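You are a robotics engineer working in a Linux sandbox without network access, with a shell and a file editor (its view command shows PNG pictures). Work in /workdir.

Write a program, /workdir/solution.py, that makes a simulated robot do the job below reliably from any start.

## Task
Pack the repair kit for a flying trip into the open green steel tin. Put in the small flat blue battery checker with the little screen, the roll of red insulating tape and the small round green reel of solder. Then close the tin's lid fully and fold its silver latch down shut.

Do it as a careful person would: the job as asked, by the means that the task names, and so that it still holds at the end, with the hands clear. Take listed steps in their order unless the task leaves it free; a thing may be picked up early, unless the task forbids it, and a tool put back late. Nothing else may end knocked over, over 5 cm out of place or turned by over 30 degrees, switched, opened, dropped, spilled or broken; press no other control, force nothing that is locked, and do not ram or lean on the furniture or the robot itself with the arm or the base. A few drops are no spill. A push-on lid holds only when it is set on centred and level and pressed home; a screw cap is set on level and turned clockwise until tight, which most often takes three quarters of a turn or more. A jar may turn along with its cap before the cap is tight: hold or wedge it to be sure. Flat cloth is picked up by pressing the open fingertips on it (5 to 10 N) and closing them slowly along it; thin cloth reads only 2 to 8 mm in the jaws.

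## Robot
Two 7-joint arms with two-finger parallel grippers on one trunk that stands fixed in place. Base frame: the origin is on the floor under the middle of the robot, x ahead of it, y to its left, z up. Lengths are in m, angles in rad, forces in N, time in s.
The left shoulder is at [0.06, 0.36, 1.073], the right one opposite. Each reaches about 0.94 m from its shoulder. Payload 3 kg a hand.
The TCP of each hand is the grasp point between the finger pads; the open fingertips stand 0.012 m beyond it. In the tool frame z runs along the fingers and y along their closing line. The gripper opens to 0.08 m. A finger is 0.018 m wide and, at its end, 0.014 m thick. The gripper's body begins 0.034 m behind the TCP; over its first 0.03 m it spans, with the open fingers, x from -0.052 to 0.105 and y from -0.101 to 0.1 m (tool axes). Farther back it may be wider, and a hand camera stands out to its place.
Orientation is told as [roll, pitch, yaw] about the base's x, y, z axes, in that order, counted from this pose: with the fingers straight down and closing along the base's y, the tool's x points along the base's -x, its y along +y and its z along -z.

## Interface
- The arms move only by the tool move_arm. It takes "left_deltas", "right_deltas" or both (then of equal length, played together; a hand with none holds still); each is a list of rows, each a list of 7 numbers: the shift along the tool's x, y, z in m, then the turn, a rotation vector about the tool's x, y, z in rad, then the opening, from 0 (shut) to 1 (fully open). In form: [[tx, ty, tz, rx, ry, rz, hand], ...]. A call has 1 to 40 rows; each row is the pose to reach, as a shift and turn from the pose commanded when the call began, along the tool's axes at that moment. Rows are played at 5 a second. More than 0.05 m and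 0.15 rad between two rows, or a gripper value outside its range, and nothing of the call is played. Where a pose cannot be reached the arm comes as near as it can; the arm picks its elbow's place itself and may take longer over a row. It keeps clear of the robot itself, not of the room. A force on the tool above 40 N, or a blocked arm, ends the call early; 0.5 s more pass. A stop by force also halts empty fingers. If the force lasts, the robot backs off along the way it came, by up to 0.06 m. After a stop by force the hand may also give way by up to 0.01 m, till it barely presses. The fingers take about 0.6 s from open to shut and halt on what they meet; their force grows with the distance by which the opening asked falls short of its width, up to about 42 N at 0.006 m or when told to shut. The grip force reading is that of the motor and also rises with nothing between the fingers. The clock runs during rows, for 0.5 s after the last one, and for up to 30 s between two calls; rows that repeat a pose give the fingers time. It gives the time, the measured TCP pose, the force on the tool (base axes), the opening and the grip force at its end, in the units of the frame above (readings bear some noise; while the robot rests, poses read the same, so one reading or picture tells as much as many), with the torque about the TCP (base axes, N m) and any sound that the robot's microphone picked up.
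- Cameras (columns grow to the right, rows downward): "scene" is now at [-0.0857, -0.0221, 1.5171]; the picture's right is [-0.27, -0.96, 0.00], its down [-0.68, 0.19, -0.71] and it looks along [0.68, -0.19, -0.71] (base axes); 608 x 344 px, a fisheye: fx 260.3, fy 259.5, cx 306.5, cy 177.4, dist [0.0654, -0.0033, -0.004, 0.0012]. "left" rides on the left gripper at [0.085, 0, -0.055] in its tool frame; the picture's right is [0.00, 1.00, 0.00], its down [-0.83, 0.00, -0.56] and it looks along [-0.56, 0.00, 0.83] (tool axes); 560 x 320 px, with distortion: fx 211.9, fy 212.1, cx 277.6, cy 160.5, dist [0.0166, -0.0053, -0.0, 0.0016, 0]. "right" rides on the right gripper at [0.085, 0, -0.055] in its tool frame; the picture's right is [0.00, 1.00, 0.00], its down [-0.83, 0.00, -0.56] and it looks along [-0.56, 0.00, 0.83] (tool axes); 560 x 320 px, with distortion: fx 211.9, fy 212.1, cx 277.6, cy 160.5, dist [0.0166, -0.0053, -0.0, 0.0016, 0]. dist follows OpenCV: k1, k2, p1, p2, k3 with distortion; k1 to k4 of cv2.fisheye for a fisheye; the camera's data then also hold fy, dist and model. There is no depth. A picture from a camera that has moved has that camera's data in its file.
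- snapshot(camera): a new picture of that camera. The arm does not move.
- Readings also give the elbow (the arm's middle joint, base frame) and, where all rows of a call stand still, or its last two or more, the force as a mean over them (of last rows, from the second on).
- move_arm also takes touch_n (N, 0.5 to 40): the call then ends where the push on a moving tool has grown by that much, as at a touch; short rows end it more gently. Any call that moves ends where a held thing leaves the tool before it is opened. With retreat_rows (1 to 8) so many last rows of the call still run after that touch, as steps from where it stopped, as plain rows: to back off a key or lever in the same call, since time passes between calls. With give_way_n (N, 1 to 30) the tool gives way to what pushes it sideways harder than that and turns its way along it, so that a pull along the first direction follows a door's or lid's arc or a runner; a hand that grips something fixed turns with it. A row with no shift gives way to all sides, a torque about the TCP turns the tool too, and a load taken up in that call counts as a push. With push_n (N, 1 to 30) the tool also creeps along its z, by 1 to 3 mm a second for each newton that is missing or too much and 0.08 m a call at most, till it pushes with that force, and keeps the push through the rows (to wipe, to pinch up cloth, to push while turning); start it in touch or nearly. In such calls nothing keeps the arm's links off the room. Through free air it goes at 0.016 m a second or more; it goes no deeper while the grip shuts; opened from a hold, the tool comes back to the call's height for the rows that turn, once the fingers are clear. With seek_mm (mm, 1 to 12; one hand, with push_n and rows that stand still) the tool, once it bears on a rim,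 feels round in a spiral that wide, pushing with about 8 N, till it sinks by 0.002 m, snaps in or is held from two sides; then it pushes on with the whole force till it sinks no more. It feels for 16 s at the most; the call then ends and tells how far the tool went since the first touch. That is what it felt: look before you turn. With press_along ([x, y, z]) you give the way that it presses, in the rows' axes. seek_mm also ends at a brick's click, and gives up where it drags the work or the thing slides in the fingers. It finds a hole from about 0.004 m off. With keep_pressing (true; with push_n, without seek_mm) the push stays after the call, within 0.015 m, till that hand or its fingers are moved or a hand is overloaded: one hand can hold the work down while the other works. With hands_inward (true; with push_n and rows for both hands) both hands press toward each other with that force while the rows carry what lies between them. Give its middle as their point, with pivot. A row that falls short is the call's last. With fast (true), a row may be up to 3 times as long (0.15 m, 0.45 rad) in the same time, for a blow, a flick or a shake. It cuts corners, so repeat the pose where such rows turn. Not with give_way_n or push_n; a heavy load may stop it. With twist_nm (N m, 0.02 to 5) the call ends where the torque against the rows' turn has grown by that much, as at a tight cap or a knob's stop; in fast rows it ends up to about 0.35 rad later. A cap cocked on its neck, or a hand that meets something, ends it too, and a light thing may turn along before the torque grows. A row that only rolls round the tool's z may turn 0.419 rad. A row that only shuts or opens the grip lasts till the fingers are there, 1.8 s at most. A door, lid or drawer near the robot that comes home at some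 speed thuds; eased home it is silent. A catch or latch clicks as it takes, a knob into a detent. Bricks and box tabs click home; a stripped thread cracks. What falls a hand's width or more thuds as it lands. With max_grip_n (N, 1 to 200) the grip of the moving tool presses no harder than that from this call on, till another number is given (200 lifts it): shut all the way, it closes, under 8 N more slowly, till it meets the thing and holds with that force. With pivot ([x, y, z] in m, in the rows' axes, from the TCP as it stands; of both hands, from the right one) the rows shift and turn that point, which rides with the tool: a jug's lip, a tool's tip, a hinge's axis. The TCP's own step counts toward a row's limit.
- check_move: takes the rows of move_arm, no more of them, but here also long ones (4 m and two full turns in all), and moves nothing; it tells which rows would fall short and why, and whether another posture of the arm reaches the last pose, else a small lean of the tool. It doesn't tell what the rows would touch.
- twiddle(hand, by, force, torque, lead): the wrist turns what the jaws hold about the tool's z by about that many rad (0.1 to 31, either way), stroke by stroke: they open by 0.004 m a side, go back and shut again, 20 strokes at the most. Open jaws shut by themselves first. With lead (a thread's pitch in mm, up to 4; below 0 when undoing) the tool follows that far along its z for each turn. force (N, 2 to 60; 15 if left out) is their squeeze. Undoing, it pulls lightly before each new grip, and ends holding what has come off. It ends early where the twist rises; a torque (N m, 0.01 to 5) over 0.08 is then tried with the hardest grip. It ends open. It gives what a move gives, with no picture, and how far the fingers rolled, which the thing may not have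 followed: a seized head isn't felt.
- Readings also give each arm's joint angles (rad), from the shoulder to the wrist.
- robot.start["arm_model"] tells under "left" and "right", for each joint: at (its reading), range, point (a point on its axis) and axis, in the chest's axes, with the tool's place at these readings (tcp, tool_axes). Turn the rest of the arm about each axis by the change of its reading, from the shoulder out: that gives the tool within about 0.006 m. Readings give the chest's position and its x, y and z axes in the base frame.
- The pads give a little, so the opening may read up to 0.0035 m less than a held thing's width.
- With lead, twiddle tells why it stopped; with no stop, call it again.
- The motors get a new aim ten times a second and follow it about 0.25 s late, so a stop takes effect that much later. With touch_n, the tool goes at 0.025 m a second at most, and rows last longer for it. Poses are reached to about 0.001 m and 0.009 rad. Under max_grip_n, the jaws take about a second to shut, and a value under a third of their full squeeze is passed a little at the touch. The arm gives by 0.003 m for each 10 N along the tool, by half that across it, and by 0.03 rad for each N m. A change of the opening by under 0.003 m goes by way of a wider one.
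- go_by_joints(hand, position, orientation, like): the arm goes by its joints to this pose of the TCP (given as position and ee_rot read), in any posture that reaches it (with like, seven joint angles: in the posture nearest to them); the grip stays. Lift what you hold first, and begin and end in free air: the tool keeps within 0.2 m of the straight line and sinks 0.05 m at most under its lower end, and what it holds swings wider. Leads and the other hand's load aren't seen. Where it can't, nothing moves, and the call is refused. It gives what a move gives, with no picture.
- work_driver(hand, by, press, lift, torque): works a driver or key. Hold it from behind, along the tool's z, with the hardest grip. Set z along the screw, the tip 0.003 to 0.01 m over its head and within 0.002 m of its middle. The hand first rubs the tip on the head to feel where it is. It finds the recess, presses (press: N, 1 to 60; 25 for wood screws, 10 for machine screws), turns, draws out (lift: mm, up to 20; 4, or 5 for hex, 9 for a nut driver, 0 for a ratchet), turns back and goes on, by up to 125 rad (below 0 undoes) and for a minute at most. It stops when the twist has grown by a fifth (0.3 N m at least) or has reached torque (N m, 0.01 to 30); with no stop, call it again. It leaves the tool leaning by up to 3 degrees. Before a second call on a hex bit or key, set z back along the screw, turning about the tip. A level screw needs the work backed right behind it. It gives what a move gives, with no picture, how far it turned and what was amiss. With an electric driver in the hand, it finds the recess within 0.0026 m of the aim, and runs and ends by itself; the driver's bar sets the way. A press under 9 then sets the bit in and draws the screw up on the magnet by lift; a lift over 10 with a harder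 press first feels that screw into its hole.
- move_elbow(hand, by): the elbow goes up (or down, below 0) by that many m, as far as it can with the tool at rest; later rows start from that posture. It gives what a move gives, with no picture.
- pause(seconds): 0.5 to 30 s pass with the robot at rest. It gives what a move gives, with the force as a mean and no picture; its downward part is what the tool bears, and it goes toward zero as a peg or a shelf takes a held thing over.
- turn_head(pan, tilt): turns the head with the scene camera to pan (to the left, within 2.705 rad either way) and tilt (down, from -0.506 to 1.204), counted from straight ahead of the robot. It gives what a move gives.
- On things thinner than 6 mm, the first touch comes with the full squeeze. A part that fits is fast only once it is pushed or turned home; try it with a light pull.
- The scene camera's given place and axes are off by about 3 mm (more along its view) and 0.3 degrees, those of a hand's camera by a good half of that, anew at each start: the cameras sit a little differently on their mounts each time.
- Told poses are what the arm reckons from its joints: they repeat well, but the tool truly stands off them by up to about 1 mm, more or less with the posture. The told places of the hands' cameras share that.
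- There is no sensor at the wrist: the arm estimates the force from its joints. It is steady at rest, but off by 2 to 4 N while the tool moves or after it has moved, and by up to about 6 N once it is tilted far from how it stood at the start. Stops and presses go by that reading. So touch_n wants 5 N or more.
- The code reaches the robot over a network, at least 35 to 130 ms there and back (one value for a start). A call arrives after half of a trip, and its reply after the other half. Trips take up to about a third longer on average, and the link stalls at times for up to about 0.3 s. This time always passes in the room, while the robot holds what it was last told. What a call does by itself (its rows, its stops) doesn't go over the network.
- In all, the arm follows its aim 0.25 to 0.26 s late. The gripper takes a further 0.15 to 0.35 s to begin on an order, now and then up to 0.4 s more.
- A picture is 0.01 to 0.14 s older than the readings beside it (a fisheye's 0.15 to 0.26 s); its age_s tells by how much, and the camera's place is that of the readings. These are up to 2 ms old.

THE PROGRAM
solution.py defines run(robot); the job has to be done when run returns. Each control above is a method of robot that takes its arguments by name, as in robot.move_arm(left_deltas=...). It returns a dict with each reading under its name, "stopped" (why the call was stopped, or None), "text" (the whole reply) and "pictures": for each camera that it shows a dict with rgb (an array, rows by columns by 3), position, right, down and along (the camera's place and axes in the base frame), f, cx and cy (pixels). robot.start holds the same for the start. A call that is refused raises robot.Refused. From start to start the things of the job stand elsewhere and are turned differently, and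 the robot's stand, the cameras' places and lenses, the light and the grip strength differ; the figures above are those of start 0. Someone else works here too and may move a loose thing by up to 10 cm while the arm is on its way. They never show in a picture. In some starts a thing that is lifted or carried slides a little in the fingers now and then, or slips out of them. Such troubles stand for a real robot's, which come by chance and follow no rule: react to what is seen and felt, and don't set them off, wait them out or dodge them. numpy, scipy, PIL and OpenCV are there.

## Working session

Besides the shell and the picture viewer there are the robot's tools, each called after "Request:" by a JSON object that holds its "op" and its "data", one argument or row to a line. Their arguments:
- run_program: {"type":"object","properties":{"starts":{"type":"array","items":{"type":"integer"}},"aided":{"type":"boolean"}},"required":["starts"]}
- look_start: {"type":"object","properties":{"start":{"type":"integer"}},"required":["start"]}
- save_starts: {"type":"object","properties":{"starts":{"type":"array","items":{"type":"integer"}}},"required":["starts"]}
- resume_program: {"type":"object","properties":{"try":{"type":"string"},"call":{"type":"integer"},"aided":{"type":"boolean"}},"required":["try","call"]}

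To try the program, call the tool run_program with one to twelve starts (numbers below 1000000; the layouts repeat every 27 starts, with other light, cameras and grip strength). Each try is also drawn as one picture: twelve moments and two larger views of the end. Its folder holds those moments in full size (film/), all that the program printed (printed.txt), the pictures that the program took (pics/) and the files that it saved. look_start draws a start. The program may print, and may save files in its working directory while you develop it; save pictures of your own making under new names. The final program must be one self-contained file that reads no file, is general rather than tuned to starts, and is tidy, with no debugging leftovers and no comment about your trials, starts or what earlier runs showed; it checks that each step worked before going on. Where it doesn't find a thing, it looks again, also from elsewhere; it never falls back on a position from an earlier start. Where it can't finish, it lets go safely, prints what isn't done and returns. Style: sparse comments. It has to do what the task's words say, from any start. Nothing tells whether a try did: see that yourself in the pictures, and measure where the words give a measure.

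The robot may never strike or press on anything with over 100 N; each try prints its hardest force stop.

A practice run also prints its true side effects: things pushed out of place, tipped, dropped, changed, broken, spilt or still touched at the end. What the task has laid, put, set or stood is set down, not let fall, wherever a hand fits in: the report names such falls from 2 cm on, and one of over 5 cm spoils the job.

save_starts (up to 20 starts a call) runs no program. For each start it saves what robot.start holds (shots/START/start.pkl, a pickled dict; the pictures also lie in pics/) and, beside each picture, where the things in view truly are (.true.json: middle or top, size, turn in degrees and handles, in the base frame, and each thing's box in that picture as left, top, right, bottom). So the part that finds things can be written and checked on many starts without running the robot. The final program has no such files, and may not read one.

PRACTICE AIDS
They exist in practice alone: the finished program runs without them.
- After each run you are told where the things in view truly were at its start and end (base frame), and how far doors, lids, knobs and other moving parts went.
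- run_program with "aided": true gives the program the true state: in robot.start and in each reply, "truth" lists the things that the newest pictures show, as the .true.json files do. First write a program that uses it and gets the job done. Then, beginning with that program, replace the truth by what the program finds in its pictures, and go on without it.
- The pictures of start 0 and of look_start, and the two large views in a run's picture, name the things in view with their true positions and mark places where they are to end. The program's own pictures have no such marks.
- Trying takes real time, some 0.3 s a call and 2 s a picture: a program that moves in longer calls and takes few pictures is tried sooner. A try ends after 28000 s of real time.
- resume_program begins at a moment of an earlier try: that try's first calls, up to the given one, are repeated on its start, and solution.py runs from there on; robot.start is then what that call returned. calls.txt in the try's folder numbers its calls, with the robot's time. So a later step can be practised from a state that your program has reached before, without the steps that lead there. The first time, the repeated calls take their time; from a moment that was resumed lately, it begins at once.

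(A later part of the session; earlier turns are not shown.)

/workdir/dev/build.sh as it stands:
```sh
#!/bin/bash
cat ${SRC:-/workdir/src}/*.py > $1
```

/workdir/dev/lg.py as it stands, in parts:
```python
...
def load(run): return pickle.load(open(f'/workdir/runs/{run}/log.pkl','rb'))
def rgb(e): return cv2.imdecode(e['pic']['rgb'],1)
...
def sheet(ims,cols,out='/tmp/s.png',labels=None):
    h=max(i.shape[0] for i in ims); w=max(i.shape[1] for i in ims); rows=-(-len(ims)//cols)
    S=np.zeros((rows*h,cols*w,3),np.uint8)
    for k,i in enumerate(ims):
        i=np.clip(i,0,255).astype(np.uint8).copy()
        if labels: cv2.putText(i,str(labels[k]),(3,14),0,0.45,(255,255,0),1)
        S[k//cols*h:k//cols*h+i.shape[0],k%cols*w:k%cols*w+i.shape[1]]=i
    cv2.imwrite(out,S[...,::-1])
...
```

Request:
{"op": "run_program", "data": {
  "starts": [260,263,264,251,234,239,244,247,248,243,252,257]
}}

```text
start 260: the program ran to its end; ended at 343 s after 164 calls; force stops 0; side effects: none; picture: runs/025_start260/film.png
truly, at the start (base frame, m): pack checker middle [0.624, 0.367, 0.913], turned 94.0 degrees; steel battery tin middle [0.632, 0.113, 0.967], turned 87.0 degrees; insulating tape middle [0.764, -0.322, 0.909], turned 90.0 degrees; solder reel middle [0.772, -0.113, 0.911], turned -107.0 degrees; battery tin lid middle [0.552, 0.116, 1.104], turned to 98.0 degrees (shut 0.0, open 98.0); battery tin latch middle [0.53, 0.117, 1.191], turned to 100.0 degrees (shut 0.0, open 100.0)
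truly, at the end (base frame, m): steel battery tin middle [0.632, 0.113, 0.967], turned 87.0 degrees; battery tin lid middle [0.631, 0.113, 1.038], turned to -0.0 degrees (shut 0.0, open 98.0); battery tin latch middle [0.701, 0.109, 1.011], turned to 0.1 degrees (shut 0.0, open 100.0)
truly, parts that move: battery tin lid turns from 0 (shut) to 98 (open) degrees: 98 at the start, -0 to 98 on the way, -0 at the end; battery tin latch turns from 0 (shut) to 100 (open) degrees: 100 at the start, 0.1 to 100 on the way, 0.1 at the end; key ring turns from -5 (shut) to 150 (open) degrees: -0.5 at the start, -0.5 to -0.5 on the way, -0.5 at the end; case clip turns from 0 (shut) to 90 (open) degrees: -0 at the start, -0 to -0 on the way, -0 at the end; kitchen scale tare button slides from 0 (shut) to 2 (open) mm: -0 at the start, -0 to -0 on the way, -0 at the end; heat-shrink case lid turns from 0 (shut) to 100 (open) degrees: -0 at the start, -0 to -0 on the way, -0 at the end; second drone motor turns from 0 (shut) to 360 (open) degrees: -0 at the start, -0 to -0 on the way, -0 at the end; second drone motor turns from 0 (shut) to 360 (open) degrees: -0 at the start, -0 to -0 on the way, -0 at the end
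Trouble: the left arm was stopped (stopped (left hand): the held thing left the tool; the commanded pose is now the measured one).
Trouble: the left arm was stopped (stopped (left hand): the held thing left the tool; the commanded pose is now the measured one).
Trouble: the left hand was stopped (stopped in row 6 (left hand): the held thing left the tool; the commanded pose is now the measured one).
The kit is packed and the tin is latched.

start 263: the program ran to its end; ended at 245 s after 119 calls; force stops 0; side effects: pack checker was let fall 3 cm into its place; insulating tape was let fall 3 cm into its place; picture: runs/025_start263/film.png
truly, at the start (base frame, m): pack checker middle [0.734, 0.376, 0.913], turned -177.0 degrees; steel battery tin middle [0.703, 0.019, 0.967], turned 128.0 degrees; insulating tape middle [0.675, -0.242, 0.909], turned -71.0 degrees; solder reel middle [0.738, -0.341, 0.911], turned -27.0 degrees; battery tin lid middle [0.64, -0.03, 1.104], turned to 98.0 degrees (shut 0.0, open 98.0); battery tin latch middle [0.622, -0.044, 1.191], turned to 100.0 degrees (shut 0.0, open 100.0)
truly, at the end (base frame, m): steel battery tin middle [0.704, 0.019, 0.967], turned 126.0 degrees; battery tin lid middle [0.703, 0.018, 1.038], turned to -0.0 degrees (shut 0.0, open 98.0); battery tin latch middle [0.759, 0.06, 1.011], turned to 0.1 degrees (shut 0.0, open 100.0)
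truly, parts that move: battery tin lid turns from 0 (shut) to 98 (open) degrees: 98 at the start, -0 to 98 on the way, -0 at the end; battery tin latch turns from 0 (shut) to 100 (open) degrees: 100 at the start, 0.1 to 100 on the way, 0.1 at the end; case clip turns from 0 (shut) to 90 (open) degrees: -0 at the start, -0 to -0 on the way, -0 at the end; kitchen scale tare button slides from 0 (shut) to 2 (open) mm: -0 at the start, -0 to -0 on the way, -0 at the end; second drone motor turns from 0 (shut) to 360 (open) degrees: -0 at the start, -0 to -0 on the way, -0 at the end; second drone motor turns from 0 (shut) to 360 (open) degrees: -0 at the start, -0 to -0 on the way, -0 at the end; second drone motor turns from 0 (shut) to 360 (open) degrees: -0 at the start, -0 to -0 on the way, -0 at the end; second drone motor turns from 0 (shut) to 360 (open) degrees: -0 at the start, -0 to -0 on the way, -0 at the end
The kit is packed and the tin is latched.

start 264: the program ran to its end; ended at 188 s after 96 calls; force stops 0; side effects: pack checker was let fall 3 cm into its place; picture: runs/025_start264/film.png
truly, at the start (base frame, m): pack checker middle [0.663, 0.248, 0.913], turned 6.0 degrees; steel battery tin middle [0.721, -0.021, 0.967], turned -69.0 degrees; insulating tape middle [0.833, -0.361, 0.909], turned -11.0 degrees; solder reel middle [0.703, -0.368, 0.911], turned 96.0 degrees; battery tin lid middle [0.796, 0.007, 1.104], turned to 98.0 degrees (shut 0.0, open 98.0); battery tin latch middle [0.817, 0.015, 1.191], turned to 100.0 degrees (shut 0.0, open 100.0)
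truly, at the end (base frame, m): steel battery tin middle [0.72, -0.025, 0.967], turned -68.0 degrees; battery tin lid middle [0.721, -0.024, 1.038], turned to -0.0 degrees (shut 0.0, open 98.0); battery tin latch middle [0.656, -0.05, 1.011], turned to 0.1 degrees (shut 0.0, open 100.0)
truly, parts that move: battery tin lid turns from 0 (shut) to 98 (open) degrees: 98 at the start, -0 to 98 on the way, -0 at the end; battery tin latch turns from 0 (shut) to 100 (open) degrees: 100 at the start, 0.1 to 100 on the way, 0.1 at the end; second drone motor turns from 0 (shut) to 360 (open) degrees: -0 at the start, -0 to -0 on the way, -0 at the end; case clip turns from 0 (shut) to 90 (open) degrees: -0 at the start, -0 to -0 on the way, -0 at the end; second drone motor turns from 0 (shut) to 360 (open) degrees: -0 at the start, -0 to -0 on the way, -0 at the end; second drone motor turns from 0 (shut) to 360 (open) degrees: -0 at the start, -0 to -0 on the way, -0 at the end; fan rotor turns from 0 (shut) to 360 (open) degrees: -0 at the start, -0 to -0 on the way, -0 at the end; second drone motor turns from 0 (shut) to 360 (open) degrees: -0 at the start, -0 to -0 on the way, -0 at the end
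The kit is packed and the tin is latched.

start 251: the program ran to its end; ended at 191 s after 96 calls; force stops 0; side effects: pack checker was let fall 3 cm into its place; picture: runs/025_start251/film.png
truly, at the start (base frame, m): pack checker middle [0.793, 0.369, 0.913], turned 87.0 degrees; steel battery tin middle [0.738, -0.05, 0.967], turned -34.0 degrees; insulating tape middle [0.764, -0.428, 0.909], turned -178.0 degrees; solder reel middle [0.763, -0.211, 0.911], turned 102.0 degrees; battery tin lid middle [0.783, 0.016, 1.104], turned to 98.0 degrees (shut 0.0, open 98.0); battery tin latch middle [0.795, 0.035, 1.191], turned to 100.0 degrees (shut 0.0, open 100.0)
truly, at the end (base frame, m): pack checker middle [0.748, -0.059, 0.917], turned 146.0 degrees; steel battery tin middle [0.74, -0.052, 0.967], turned -33.0 degrees; solder reel middle [0.734, -0.059, 0.959], turned 98.0 degrees; battery tin lid middle [0.74, -0.051, 1.038], turned to -0.0 degrees (shut 0.0, open 98.0); battery tin latch middle [0.702, -0.109, 1.011], turned to 0.1 degrees (shut 0.0, open 100.0)
truly, parts that move: battery tin lid turns from 0 (shut) to 98 (open) degrees: 98 at the start, -0 to 98 on the way, -0 at the end; battery tin latch turns from 0 (shut) to 100 (open) degrees: 100 at the start, 0.1 to 100 on the way, 0.1 at the end; case clip turns from 0 (shut) to 90 (open) degrees: -0 at the start, -0 to -0 on the way, -0 at the end; kitchen scale tare button slides from 0 (shut) to 2 (open) mm: -0 at the start, -0 to -0 on the way, -0 at the end; key ring turns from -5 (shut) to 150 (open) degrees: -0.5 at the start, -0.5 to -0.5 on the way, -0.5 at the end; second drone motor turns from 0 (shut) to 360 (open) degrees: -0 at the start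, -0 to -0 on the way, -0 at the end; second drone motor turns from 0 (shut) to 360 (open) degrees: -0 at the start, -0 to -0 on the way, -0 at the end; second drone motor turns from 0 (shut) to 360 (open) degrees: -0 at the start, -0 to -0 on the way, -0 at the end
The kit is packed and the tin is latched.

start 234: the program ran to its end; ended at 197 s after 100 calls; force stops 0; side effects: pack checker was let fall 2 cm into its place; picture: runs/025_start234/film.png
truly, at the start (base frame, m): pack checker middle [0.678, 0.369, 0.913], turned -44.0 degrees; steel battery tin middle [0.724, 0.051, 0.967], turned -19.0 degrees; insulating tape middle [0.745, -0.418, 0.909], turned -158.0 degrees; solder reel middle [0.781, -0.174, 0.911], turned 8.0 degrees; battery tin lid middle [0.749, 0.127, 1.104], turned to 98.0 degrees (shut 0.0, open 98.0); battery tin latch middle [0.757, 0.148, 1.191], turned to 100.0 degrees (shut 0.0, open 100.0)
truly, at the end (base frame, m): steel battery tin middle [0.722, 0.052, 0.967], turned -19.0 degrees; battery tin lid middle [0.723, 0.053, 1.038], turned to -0.0 degrees (shut 0.0, open 98.0); battery tin latch middle [0.7, -0.013, 1.011], turned to 0.1 degrees (shut 0.0, open 100.0)
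truly, parts that move: battery tin lid turns from 0 (shut) to 98 (open) degrees: 98 at the start, -0 to 98 on the way, -0 at the end; battery tin latch turns from 0 (shut) to 100 (open) degrees: 100 at the start, 0.1 to 100 on the way, 0.1 at the end; case clip turns from 0 (shut) to 90 (open) degrees: -0 at the start, -0 to -0 on the way, -0 at the end; key ring turns from -5 (shut) to 150 (open) degrees: -0.5 at the start, -0.5 to -0.5 on the way, -0.5 at the end; kitchen scale tare button slides from 0 (shut) to 2 (open) mm: -0 at the start, -0 to -0 on the way, -0 at the end; second drone motor turns from 0 (shut) to 360 (open) degrees: -0 at the start, -0 to -0 on the way, -0 at the end; second drone motor turns from 0 (shut) to 360 (open) degrees: -0 at the start, -0 to -0 on the way, -0 at the end; second drone motor turns from 0 (shut) to 360 (open) degrees: -0 at the start, -0 to -0 on the way, -0 at the end
The kit is packed and the tin is latched.

start 239: the program ran to its end; ended at 199 s after 104 calls; force stops 0; side effects: none; picture: runs/025_start239/film.png
truly, at the start (base frame, m): pack checker middle [0.685, 0.265, 0.913], turned -67.0 degrees; steel battery tin middle [0.716, 0.025, 0.967], turned 12.0 degrees; insulating tape middle [0.717, -0.223, 0.909], turned 176.0 degrees; solder reel middle [0.838, -0.349, 0.911], turned 121.0 degrees; battery tin lid middle [0.699, 0.103, 1.104], turned to 98.0 degrees (shut 0.0, open 98.0); battery tin latch middle [0.695, 0.125, 1.191], turned to 100.0 degrees (shut 0.0, open 100.0)
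truly, at the end (base frame, m): steel battery tin middle [0.716, 0.025, 0.967], turned 11.0 degrees; battery tin lid middle [0.716, 0.026, 1.038], turned to -0.0 degrees (shut 0.0, open 98.0); battery tin latch middle [0.729, -0.043, 1.011], turned to 0.1 degrees (shut 0.0, open 100.0)
truly, parts that move: battery tin lid turns from 0 (shut) to 98 (open) degrees: 98 at the start, -0 to 98 on the way, -0 at the end; battery tin latch turns from 0 (shut) to 100 (open) degrees: 100 at the start, 0.1 to 100 on the way, 0.1 at the end; kitchen scale tare button slides from 0 (shut) to 2 (open) mm: -0 at the start, -0 to -0 on the way, -0 at the end; second drone motor turns from 0 (shut) to 360 (open) degrees: -0 at the start, -0 to -0 on the way, -0 at the end; second drone motor turns from 0 (shut) to 360 (open) degrees: -0 at the start, -0 to -0 on the way, -0 at the end; second drone motor turns from 0 (shut) to 360 (open) degrees: -0 at the start, -0 to -0 on the way, -0 at the end; second drone motor turns from 0 (shut) to 360 (open) degrees: -0 at the start, -0 to -0 on the way, -0 at the end; second drone motor turns from 0 (shut) to 360 (open) degrees: -0 at the start, -0 to -0 on the way, -0 at the end
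The kit is packed and the tin is latched.

start 244: the program ran to its end; ended at 240 s after 120 calls; force stops 0; side effects: none; picture: runs/025_start244/film.png
truly, at the start (base frame, m): pack checker middle [0.637, 0.18, 0.913], turned 104.0 degrees; steel battery tin middle [0.608, -0.055, 0.967], turned -94.0 degrees; insulating tape middle [0.566, -0.406, 0.909], turned -21.0 degrees; solder reel middle [0.614, -0.32, 0.911], turned 93.0 degrees; battery tin lid middle [0.688, -0.06, 1.104], turned to 98.0 degrees (shut 0.0, open 98.0); battery tin latch middle [0.71, -0.062, 1.191], turned to 100.0 degrees (shut 0.0, open 100.0)
truly, at the end (base frame, m): steel battery tin middle [0.608, -0.055, 0.967], turned -94.0 degrees; battery tin lid middle [0.609, -0.055, 1.038], turned to -0.0 degrees (shut 0.0, open 98.0); battery tin latch middle [0.539, -0.05, 1.011], turned to 0.1 degrees (shut 0.0, open 100.0)
truly, parts that move: battery tin lid turns from 0 (shut) to 98 (open) degrees: 98 at the start, -0 to 98 on the way, -0 at the end; battery tin latch turns from 0 (shut) to 100 (open) degrees: 100 at the start, 0.1 to 100 on the way, 0.1 at the end; second drone motor turns from 0 (shut) to 360 (open) degrees: -0 at the start, -0 to -0 on the way, -0 at the end; second drone motor turns from 0 (shut) to 360 (open) degrees: -0 at the start, -0 to -0 on the way, -0 at the end; second drone motor turns from 0 (shut) to 360 (open) degrees: -0 at the start, -0 to -0 on the way, -0 at the end; case clip turns from 0 (shut) to 90 (open) degrees: -0 at the start, -0 to -0 on the way, -0 at the end; second drone motor turns from 0 (shut) to 360 (open) degrees: -0 at the start, -0 to -0 on the way, -0 at the end; kitchen scale tare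 button slides from 0 (shut) to 2 (open) mm: -0 at the start, -0 to -0 on the way, -0 at the end
Trouble: the right arm was stopped (stopped (right hand): the held thing left the tool; the commanded pose is now the measured one).
Trouble: the right hand was stopped (stopped in row 6 (right hand): the held thing left the tool; the commanded pose is now the measured one).
The kit is packed and the tin is latched.

start 247: the program ran to its end; ended at 199 s after 100 calls; force stops 0; side effects: pack checker was let fall 2 cm into its place; picture: runs/025_start247/film.png
truly, at the start (base frame, m): pack checker middle [0.639, 0.355, 0.913], turned 22.0 degrees; steel battery tin middle [0.667, -0.039, 0.967], turned -77.0 degrees; insulating tape middle [0.694, -0.412, 0.909], turned 44.0 degrees; solder reel middle [0.781, -0.291, 0.911], turned -74.0 degrees; battery tin lid middle [0.745, -0.021, 1.104], turned to 98.0 degrees (shut 0.0, open 98.0); battery tin latch middle [0.767, -0.016, 1.191], turned to 100.0 degrees (shut 0.0, open 100.0)
truly, at the end (base frame, m): steel battery tin middle [0.667, -0.044, 0.967], turned -77.0 degrees; battery tin lid middle [0.668, -0.043, 1.038], turned to -0.0 degrees (shut 0.0, open 98.0); battery tin latch middle [0.6, -0.059, 1.011], turned to 0.1 degrees (shut 0.0, open 100.0)
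truly, parts that move: battery tin lid turns from 0 (shut) to 98 (open) degrees: 98 at the start, -0 to 98 on the way, -0 at the end; battery tin latch turns from 0 (shut) to 100 (open) degrees: 100 at the start, 0.1 to 100 on the way, 0.1 at the end; case clip turns from 0 (shut) to 90 (open) degrees: -0 at the start, -0 to -0 on the way, -0 at the end; kitchen scale tare button slides from 0 (shut) to 2 (open) mm: -0 at the start, -0 to -0 on the way, -0 at the end; heat-shrink case lid turns from 0 (shut) to 100 (open) degrees: -0 at the start, -0 to -0 on the way, -0 at the end; second drone motor turns from 0 (shut) to 360 (open) degrees: -0 at the start, -0 to -0 on the way, -0 at the end; second drone motor turns from 0 (shut) to 360 (open) degrees: -0 at the start, -0 to -0 on the way, -0 at the end; second drone motor turns from 0 (shut) to 360 (open) degrees: -0 at the start, -0 to -0 on the way, -0 at the end
The kit is packed and the tin is latched.

start 248: the program ran to its end; ended at 190 s after 99 calls; force stops 0; side effects: none; picture: runs/025_start248/film.png
truly, at the start (base frame, m): pack checker middle [0.732, 0.336, 0.913], turned -37.0 degrees; steel battery tin middle [0.749, 0.037, 0.967], turned -69.0 degrees; insulating tape middle [0.721, -0.441, 0.909], turned -39.0 degrees; solder reel middle [0.845, -0.176, 0.911], turned 113.0 degrees; battery tin lid middle [0.824, 0.065, 1.104], turned to 98.0 degrees (shut 0.0, open 98.0); battery tin latch middle [0.845, 0.073, 1.191], turned to 100.0 degrees (shut 0.0, open 100.0)
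truly, at the end (base frame, m): steel battery tin middle [0.739, 0.046, 0.967], turned -71.0 degrees; battery tin lid middle [0.74, 0.046, 1.038], turned to -0.0 degrees (shut 0.0, open 98.0); battery tin latch middle [0.674, 0.023, 1.011], turned to 0.1 degrees (shut 0.0, open 100.0)
truly, parts that move: battery tin lid turns from 0 (shut) to 98 (open) degrees: 98 at the start, -0 to 98 on the way, -0 at the end; battery tin latch turns from 0 (shut) to 100 (open) degrees: 100 at the start, 0.1 to 100 on the way, 0.1 at the end; case clip turns from 0 (shut) to 90 (open) degrees: -0 at the start, -0 to -0 on the way, -0 at the end; kitchen scale tare button slides from 0 (shut) to 2 (open) mm: -0 at the start, -0 to -0 on the way, -0 at the end; key ring turns from -5 (shut) to 150 (open) degrees: -0.5 at the start, -0.5 to -0.5 on the way, -0.5 at the end; second drone motor turns from 0 (shut) to 360 (open) degrees: -0 at the start, -0 to -0 on the way, -0 at the end; second drone motor turns from 0 (shut) to 360 (open) degrees: -0 at the start, -0 to -0 on the way, -0 at the end; second drone motor turns from 0 (shut) to 360 (open) degrees: -0 at the start, -0 to -0 on the way, -0 at the end
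The kit is packed and the tin is latched.

start 243: the program ran to its end; ended at 220 s after 114 calls; force stops 0; side effects: none; picture: runs/025_start243/film.png
truly, at the start (base frame, m): pack checker middle [0.683, 0.366, 0.913], turned -125.0 degrees; steel battery tin middle [0.66, 0.138, 0.967], turned 6.0 degrees; insulating tape middle [0.638, -0.229, 0.909], turned -160.0 degrees; solder reel middle [0.786, -0.368, 0.911], turned -122.0 degrees; battery tin lid middle [0.652, 0.217, 1.104], turned to 98.0 degrees (shut 0.0, open 98.0); battery tin latch middle [0.649, 0.24, 1.191], turned to 100.0 degrees (shut 0.0, open 100.0)
truly, at the end (base frame, m): steel battery tin middle [0.661, 0.138, 0.967], turned 6.0 degrees; battery tin lid middle [0.661, 0.139, 1.038], turned to -0.0 degrees (shut 0.0, open 98.0); battery tin latch middle [0.668, 0.07, 1.011], turned to 0.1 degrees (shut 0.0, open 100.0)
truly, parts that move: battery tin lid turns from 0 (shut) to 98 (open) degrees: 98 at the start, -0 to 98 on the way, -0 at the end; battery tin latch turns from 0 (shut) to 100 (open) degrees: 100 at the start, 0.1 to 100 on the way, 0.1 at the end; case clip turns from 0 (shut) to 90 (open) degrees: -0 at the start, -0 to -0 on the way, -0 at the end; kitchen scale tare button slides from 0 (shut) to 2 (open) mm: -0 at the start, -0 to -0 on the way, -0 at the end; second drone motor turns from 0 (shut) to 360 (open) degrees: -0 at the start, -0 to -0 on the way, -0 at the end; second drone motor turns from 0 (shut) to 360 (open) degrees: -0 at the start, -0 to -0 on the way, -0 at the end; second drone motor turns from 0 (shut) to 360 (open) degrees: -0 at the start, -0 to -0 on the way, -0 at the end; second drone motor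 turns from 0 (shut) to 360 (open) degrees: -0 at the start, -0 to -0 on the way, -0 at the end
Trouble: the right arm was stopped (stopped (right hand): the held thing left the tool; the commanded pose is now the measured one).
The kit is packed and the tin is latched.

start 252: the program ran to its end; ended at 251 s after 126 calls; force stops 0; side effects: none; picture: runs/025_start252/film.png
truly, at the start (base frame, m): pack checker middle [0.754, 0.331, 0.913], turned 161.0 degrees; steel battery tin middle [0.723, 0.073, 0.967], turned -8.0 degrees; insulating tape middle [0.606, -0.271, 0.909], turned 155.0 degrees; solder reel middle [0.711, -0.106, 0.911], turned 179.0 degrees; battery tin lid middle [0.734, 0.152, 1.104], turned to 98.0 degrees (shut 0.0, open 98.0); battery tin latch middle [0.737, 0.174, 1.191], turned to 100.0 degrees (shut 0.0, open 100.0)
truly, at the end (base frame, m): steel battery tin middle [0.722, 0.072, 0.967], turned -8.0 degrees; battery tin lid middle [0.722, 0.073, 1.038], turned to -0.0 degrees (shut 0.0, open 98.0); battery tin latch middle [0.712, 0.004, 1.011], turned to 0.1 degrees (shut 0.0, open 100.0)
truly, parts that move: battery tin lid turns from 0 (shut) to 98 (open) degrees: 98 at the start, -0 to 98 on the way, -0 at the end; battery tin latch turns from 0 (shut) to 100 (open) degrees: 100 at the start, 0.1 to 100 on the way, 0.1 at the end; case clip turns from 0 (shut) to 90 (open) degrees: -0 at the start, -0 to -0 on the way, -0 at the end; kitchen scale tare button slides from 0 (shut) to 2 (open) mm: -0 at the start, -0 to -0 on the way, -0 at the end; second drone motor turns from 0 (shut) to 360 (open) degrees: -0 at the start, -0 to -0 on the way, -0 at the end; second drone motor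 turns from 0 (shut) to 360 (open) degrees: -0 at the start, -0 to -0 on the way, -0 at the end; second drone motor turns from 0 (shut) to 360 (open) degrees: -0 at the start, -0 to -0 on the way, -0 at the end; second drone motor turns from 0 (shut) to 360 (open) degrees: -0 at the start, -0 to -0 on the way, -0 at the end
Trouble: the left hand was stopped (stopped in row 6 (left hand): the held thing left the tool; the commanded pose is now the measured one).
The kit is packed and the tin is latched.

start 257: the program ran to its end; ended at 210 s after 104 calls; force stops 0; side effects: none; picture: runs/025_start257/film.png
truly, at the start (base frame, m): pack checker middle [0.648, 0.197, 0.913], turned -118.0 degrees; steel battery tin middle [0.663, -0.085, 0.967], turned -66.0 degrees; insulating tape middle [0.665, -0.446, 0.909], turned -68.0 degrees; solder reel middle [0.762, -0.379, 0.911], turned 43.0 degrees; battery tin lid middle [0.736, -0.053, 1.104], turned to 98.0 degrees (shut 0.0, open 98.0); battery tin latch middle [0.757, -0.043, 1.191], turned to 100.0 degrees (shut 0.0, open 100.0)
truly, at the end (base frame, m): steel battery tin middle [0.663, -0.086, 0.967], turned -66.0 degrees; battery tin lid middle [0.664, -0.085, 1.038], turned to -0.0 degrees (shut 0.0, open 98.0); battery tin latch middle [0.6, -0.114, 1.011], turned to 0.1 degrees (shut 0.0, open 100.0)
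truly, parts that move: battery tin lid turns from 0 (shut) to 98 (open) degrees: 98 at the start, -0 to 98 on the way, -0 at the end; battery tin latch turns from 0 (shut) to 100 (open) degrees: 100 at the start, 0.1 to 100 on the way, 0.1 at the end; case clip turns from 0 (shut) to 90 (open) degrees: -0 at the start, -0 to -0 on the way, -0 at the end; second drone motor turns from 0 (shut) to 360 (open) degrees: -0 at the start, -0 to -0 on the way, -0 at the end; key ring turns from -5 (shut) to 150 (open) degrees: -0.5 at the start, -0.5 to -0.5 on the way, -0.5 at the end; second drone motor turns from 0 (shut) to 360 (open) degrees: -0 at the start, -0 to -0 on the way, -0 at the end; second drone motor turns from 0 (shut) to 360 (open) degrees: -0 at the start, -0 to -0 on the way, -0 at the end; second drone motor turns from 0 (shut) to 360 (open) degrees: -0 at the start, -0 to -0 on the way, -0 at the end
The kit is packed and the tin is latched.
```

```bash
cd /workdir; grep -A2 "REFUSED" runs/025_*/dev.log | cut -c1-260; echo; grep "fit_tin\|  > [a-z_]* " runs/025_start248/dev.log | grep -v "park\|recover\|choose\|lies"| cut -c1-120; python3 - <<'E'
import sys,glob; sys.path.insert(0,'dev')
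from lg import *
ims=[];lab=[]
for r in sorted(glob.glob('runs/025_*')):
    L=load(r[5:]); k=[i for i,e in enumerate(L) if 'shut_lid' in e['stack']][0]
    ks=[i for i,e in enumerate(L[:k]) if e['cam']!='scene'][-1]
    ims.append(cv2.resize(255*(rgb(L[ks])/255)**0.6,None,fx=0.7,fy=0.7)); lab.append(f'{r[9:]}#{ks}')
sheet(ims,3,labels=lab)
E
```

```text
runs/025_start264/dev.log:REFUSED go_by_joints was refused (it found no way there; nothing moved) go_by_joints [ 0.876  0.625 -0.485  0.825 -0.087  1.479  0.969] [0.705 0.011 1.266] from [ 0.773  0.885 -0.202  1.007  0.696  1.068  1.84 ]
runs/025_start264/dev.log-      43.1 move right rows=17  p=[0.7046, 0.0103, 1.2664] r=[0.0, -26.0, -27.0] F=[-0.5, 0.8, -0.5] w=0.0616  
runs/025_start264/dev.log-      45.2 go_b right dq=0.00  p=[0.7131, -0.0273, 1.099] r=[0.0, 0.0, 21.0] F=[0.8, 1.6, -1.2] w=0.0616  

  > survey [] sim=0 real=0
    fit_tin n=3 m=0.93 [0.749 0.036 0.904 5.075 1.71 ] 
    fit_tin n=3 m=0.93 [0.749 0.036 0.904 5.075 1.71 ] 
    fit_tin n=3 m=0.93 [0.749 0.036 0.904 5.075 1.71 ] 
    fit_tin n=6 m=0.91 [0.75  0.038 0.902 5.075 1.71 ] 
    fit_tin n=6 m=0.90 [0.752 0.038 0.9   5.073 1.71 ] 
  > take ['checker'] sim=6 real=33
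  > put_in ['checker'] sim=37 real=88
    fit_tin n=2 m=0.92 [0.753 0.037 0.9   5.075 1.71 ] 
  > peek ['checker', 'left'] sim=52 real=123
  > take ['tape'] sim=52 real=134
  > put_in ['tape'] sim=81 real=184
    fit_tin n=2 m=0.91 [0.753 0.04  0.9   5.074 1.71 ] 
  > peek ['tape', 'right'] sim=94 real=217
  > take ['reel'] sim=96 real=225
  > put_in ['reel'] sim=118 real=262
    fit_tin n=2 m=0.91 [0.753 0.041 0.9   5.074 1.71 ] 
  > peek ['reel', 'right'] sim=131 real=292
  > shut_lid [] sim=132 real=296
    fit_tin n=2 m=0.95 [0.751 0.047 0.9   5.017 1.71 ] 
  > fold_latch [] sim=165 real=362
    fit_tin n=2 m=0.88 [0.742 0.049 0.9   5.042 0.   ] 
  > finish [] sim=186 real=398
```

View /tmp/s.png

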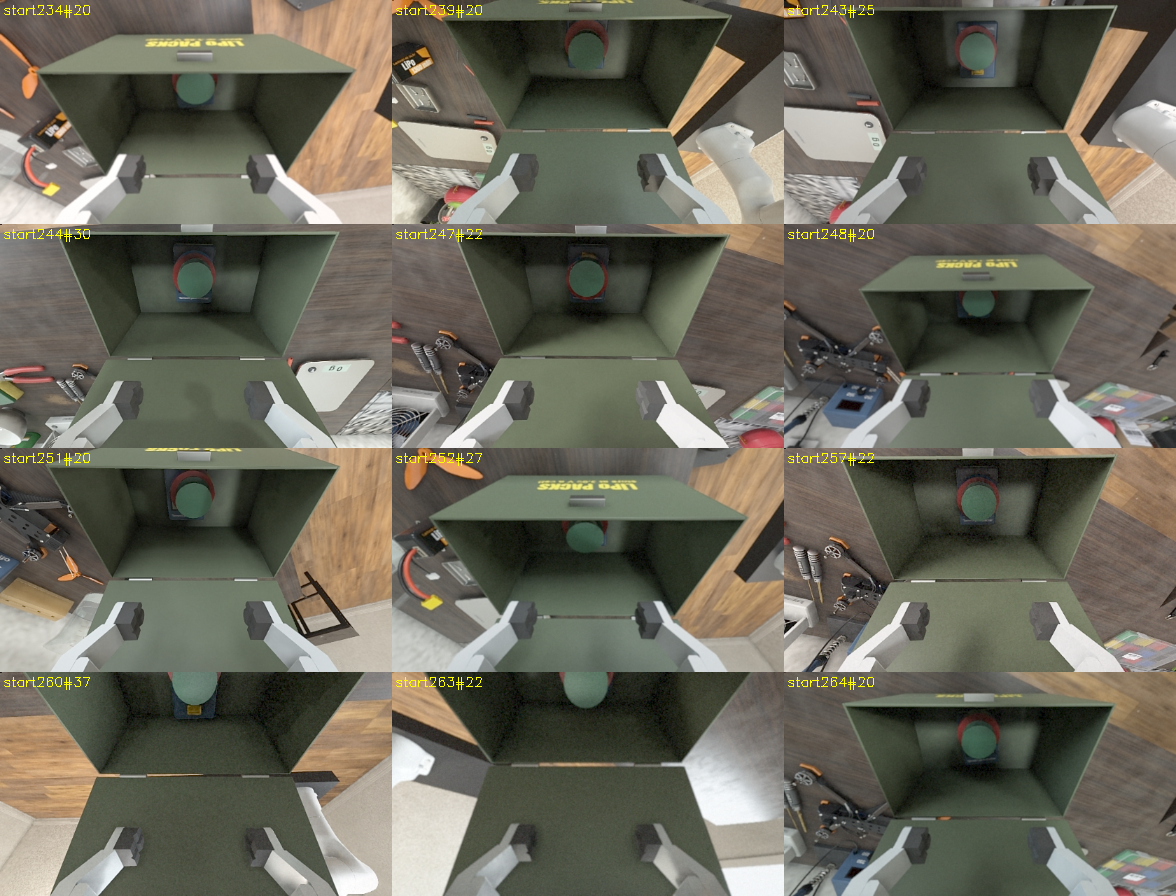

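```bash
cd /workdir; cat dev/mk.sh; dev/mk.sh final; cat src/a_head.py; sed -n 300,385p src/d_see.py; grep -n "open(\|pickle\|truth\|DEV\|import " solution.py; python3 -m pyflakes solution.py 2>&1 | head
```

```text
#!/bin/bash
# mk.sh dev|final
cd /workdir
if [ "$1" = final ]; then cat src/*.py > solution.py; else cat src/*.py dev/hook.py > solution.py; fi
python3 -c "import ast;ast.parse(open('solution.py').read())" && ! grep -n "while " solution.py | grep -v '"""\|#' ; wc -l solution.py
466:            while chain[-1] != 1:
1873 solution.py
"""Pack the battery checker, the tape and the solder into the tin, close its lid and fold the latch."""
import itertools

import cv2
import numpy as np
from scipy import ndimage
from scipy.sparse.csgraph import dijkstra
from scipy.spatial.transform import Rotation

HANDS = ("left", "right")
CAMERAS = ("scene",) + HANDS
EX, EY, EZ = np.eye(3)
DOWN = np.diag([-1.0, 1.0, -1.0])
rad = np.radians

# Tin frame: origin under its middle, x along the hinge, +y towards the hinge, z up.
TIN_X, TIN_Y, TIN_H, WALL, TIN_FLOOR = 0.110, 0.065, 0.135, 0.002, 0.004
HINGE = np.array([0.0, 0.066, 0.137])
LID_OPEN, LATCH_OPEN = rad(98), rad(100)
LATCH_HINGE, LATCH_WIDTH = 0.132, 0.032
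BENCH_HEIGHT = 0.9

# Width across the jaws, length, height.
SIZES = {"checker": (0.062, 0.088, 0.027), "tape": (0.062, 0.062, 0.019), "reel": (0.048, 0.048, 0.022)}


class Trouble(Exception):
    """A step did not go as planned."""


class Stuck(Trouble):
    """There is no way to do a step as things stand."""


def unit(v):
    v = np.asarray(v, float)
    return v / np.linalg.norm(v, axis=-1, keepdims=True)


def wrap(a):
    return (a + np.pi) % (2 * np.pi) - np.pi


def ramp(v, low, high):
    return np.clip((v - low) / (high - low), 0, 1)


def turn(axis, angle):
    """Rotation matrices about the x, y or z axis (0, 1, 2)."""
    angle = np.asarray(angle, float)
    i, j = (axis + 1) % 3, (axis + 2) % 3
    R = np.zeros(angle.shape + (3, 3))
    R[..., axis, axis] = 1
    R[..., i, i] = R[..., j, j] = np.cos(angle)
    R[..., j, i] = np.sin(angle)
    R[..., i, j] = -R[..., j, i]
    return R


def apply(R, v):
    return (R @ np.asarray(v, float)[..., None])[..., 0]


def transposed(R):
    return np.swapaxes(R, -1, -2)


def rotvec(R):
    return Rotation.from_matrix(R.reshape(-1, 3, 3)).as_rotvec().reshape(R.shape[:-1])


def axes_of(pose):
    """Tool axes of poses given as x, y, z, roll, pitch, yaw; pitch lifts the hand's camera."""
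    pose = np.asarray(pose, float)
    return turn(2, pose[..., 5]) @ turn(1, pose[..., 4]) @ turn(0, pose[..., 3]) @ DOWN


def pose_of(p, R):
    return np.concatenate([p, Rotation.from_matrix(R @ DOWN).as_euler("xyz")], -1)


def shifted(pose, by):
    out = np.array(pose, float)
    out[..., :3] += by
    return out


def backed(pose, by):
    return shifted(pose, -by * axes_of(pose)[..., 2])


def between(keys, counts):
    """Straight runs through key poses (second last axis), with so many steps for each run."""
    runs = [keys[..., :1, :]]
    for i, n in enumerate(counts):
        a, b = keys[..., i:i + 1, :], keys[..., i + 1:i + 2, :]
        runs.append(a + (b - a) * np.arange(1, n + 1)[:, None] / n)
    return np.concatenate(runs, -2)


def grid(*axes):
    return np.stack(np.meshgrid(*axes, indexing="ij"), -1).reshape(-1, len(axes)).astype(float)
    coloured = ndimage.uniform_filter(likeness(name, tone) * seen, 13) > 0.08
    best, score = np.argmax(scores, 0), np.max(scores, 0) * coloured * region
    return [(score[cell], np.array([*MAP[cell], z, yaws[best[cell]]])) for cell in peaks(score, 0.3, 0.025, 3)]


def thing_match(patch, name, place):
    """How well shape and colours in the patch suit the thing, from 0 to 1."""
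    parts, view = thing_model(name)(place), patch.view
    colours, rest, _ = patch.paint(parts)
    # The sides glint, so they do not count.
    counts = 1 - patch.layers(parts)[:, 1]
    rest, whole = (counts @ np.c_[np.minimum(contrasts(v[:, :3]) ** 2, BENCH_LEVEL ** 2).sum(-1), v[:, 3] ** 2]
                   for v in (rest, patch.values - patch.values.mean(0)))
    by_picture, by_colour = 1 - rest / (whole + 1e-6)
    rgb = colours[:, :3] * view.bench_light / BENCH_LEVEL
    tone, light = chroma(rgb) - view.tint, rgb.mean(-1)
    suits = likeness(name, tone[2]) * (1 - likeness(name, tone[0]))
    if name == "checker":
        suits *= 0.7 + 0.3 * likeness("port", tone[5]) * ramp(light[4] / max(light[2], 1), 1.15, 1.5)
    if name == "tape":
        suits *= ramp(rgb[4, 0] / max(rgb[2, 0], 1), 0.9, 0.7)
    # From near, the outline of the colour is enough, whatever lies behind it.
    return suits * max(ramp(by_picture, 0.35, 0.85), 0.85 * ramp(by_colour, 0.5, 0.85) * ramp(patch.far, 0.34, 0.26))


def fit_thing(views, name, start, tin):
    """The place (x, y, z, yaw) of a thing near the one given, and the match; near views count most."""
    model, steps = thing_model(name), np.array([0.002, 0.002, 0, 0.05 * (name == "checker")])
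    fits = [(start, 0.0, 0.1)]
    for view in views:
        place, image = start, view.marked(name)
        for cell, margin in ((0.005, 0.022), (0.002, 0.011)):
            patch = Patch(view, image, model(place)[:1], cell, margin, tin)
            if patch.share < 0.5 or len(patch.rays) < 40:
                break
            place = align([patch], model, place, steps * cell / 0.004, 6)
        else:
            fits.append((place, thing_match(patch, name, place), (patch.share / patch.far) ** 2))
    places, matches, weights = map(np.array, zip(*fits))
    return np.average(places, 0, weights * matches ** 2 + 1e-9), np.average(matches, 0, weights)


def find_thing(views, name, z, tin, region=IN_REACH):
    """The best place for a thing that rests at height z, and its match."""
    spots = sorted((pair for view in views for pair in spot(view, name, z, tin, region)), key=lambda pair: -pair[0])
    fits = [(None, 0.0)]
    for i, (_, place) in enumerate(spots):
        if all(np.linalg.norm(place[:2] - other[:2]) > 0.02 for _, other in spots[:i]):
            fits.append(fit_thing(views, name, place, tin))
    return max(fits, key=lambda pair: pair[1])


def blots(view, name, z, region):
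    """Filled outlines and places of the largest whole patches of the thing's colour over a region of the map."""
    points = view.at_height(z + 0.025)
    reach = np.linalg.norm(points - view.eye, axis=-1)
    coloured = ndimage.binary_opening((likeness(name, view.tone) > 0.5) & ~view.covered)
    labels, _ = ndimage.label(ndimage.binary_dilation(coloured, iterations=4))
    areas = np.bincount(labels.ravel(), (coloured * on_map(region, points) * (reach / view.focal[0]) ** 2).ravel())
    areas[np.r_[labels[0], labels[-1], labels[:, 0], labels[:, -1]]] = 0
    for label in np.argsort(-areas)[:min(3, (areas > 0.0003).sum())]:
        own = coloured & (labels == label)
        image = np.zeros(own.shape + (1,), np.float32)
        cv2.fillConvexPoly(image, cv2.convexHull(np.argwhere(own)[:, ::-1].astype(np.int32)), 1)
        yield image, np.r_[points[own].mean(0)[:2], z]


def stances(name):
    """The thing's body lying flat, and on each edge with its faces towards x."""
    body = LOOKS[name][0][0] - LOOKS[name][0][0].mean(0)
    turns = [np.eye(3), turn(1, np.pi / 2), turn(1, np.pi / 2) @ turn(2, np.pi / 2)][:3 if name == "checker" else 2]
    return [body @ R.T + (body @ R[2]).max() * EZ for R in turns]


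def fit_outline(patch, body, place):
    def model(at):
        return [at[:3] + body @ turn(2, at[3]).T]

    place = align([patch], model, place, np.array([0.003, 0.003, 0, 0.08]), 10, outline=True)
    return overlap([patch], model(place)), place, body[:, 2].max()


def find_upright(view, name, tin, region):
    """The place and the height of a thing that stands on edge, or None."""
    fits = [(0.0, None, 0.0)]
    for image, middle in blots(view, name, tin.origin[2], region):
2:import itertools
4:import cv2
5:import numpy as np
6:from scipy import ndimage
7:from scipy.sparse.csgraph import dijkstra
8:from scipy.spatial.transform import Rotation
python3.13: No module named pyflakes
```

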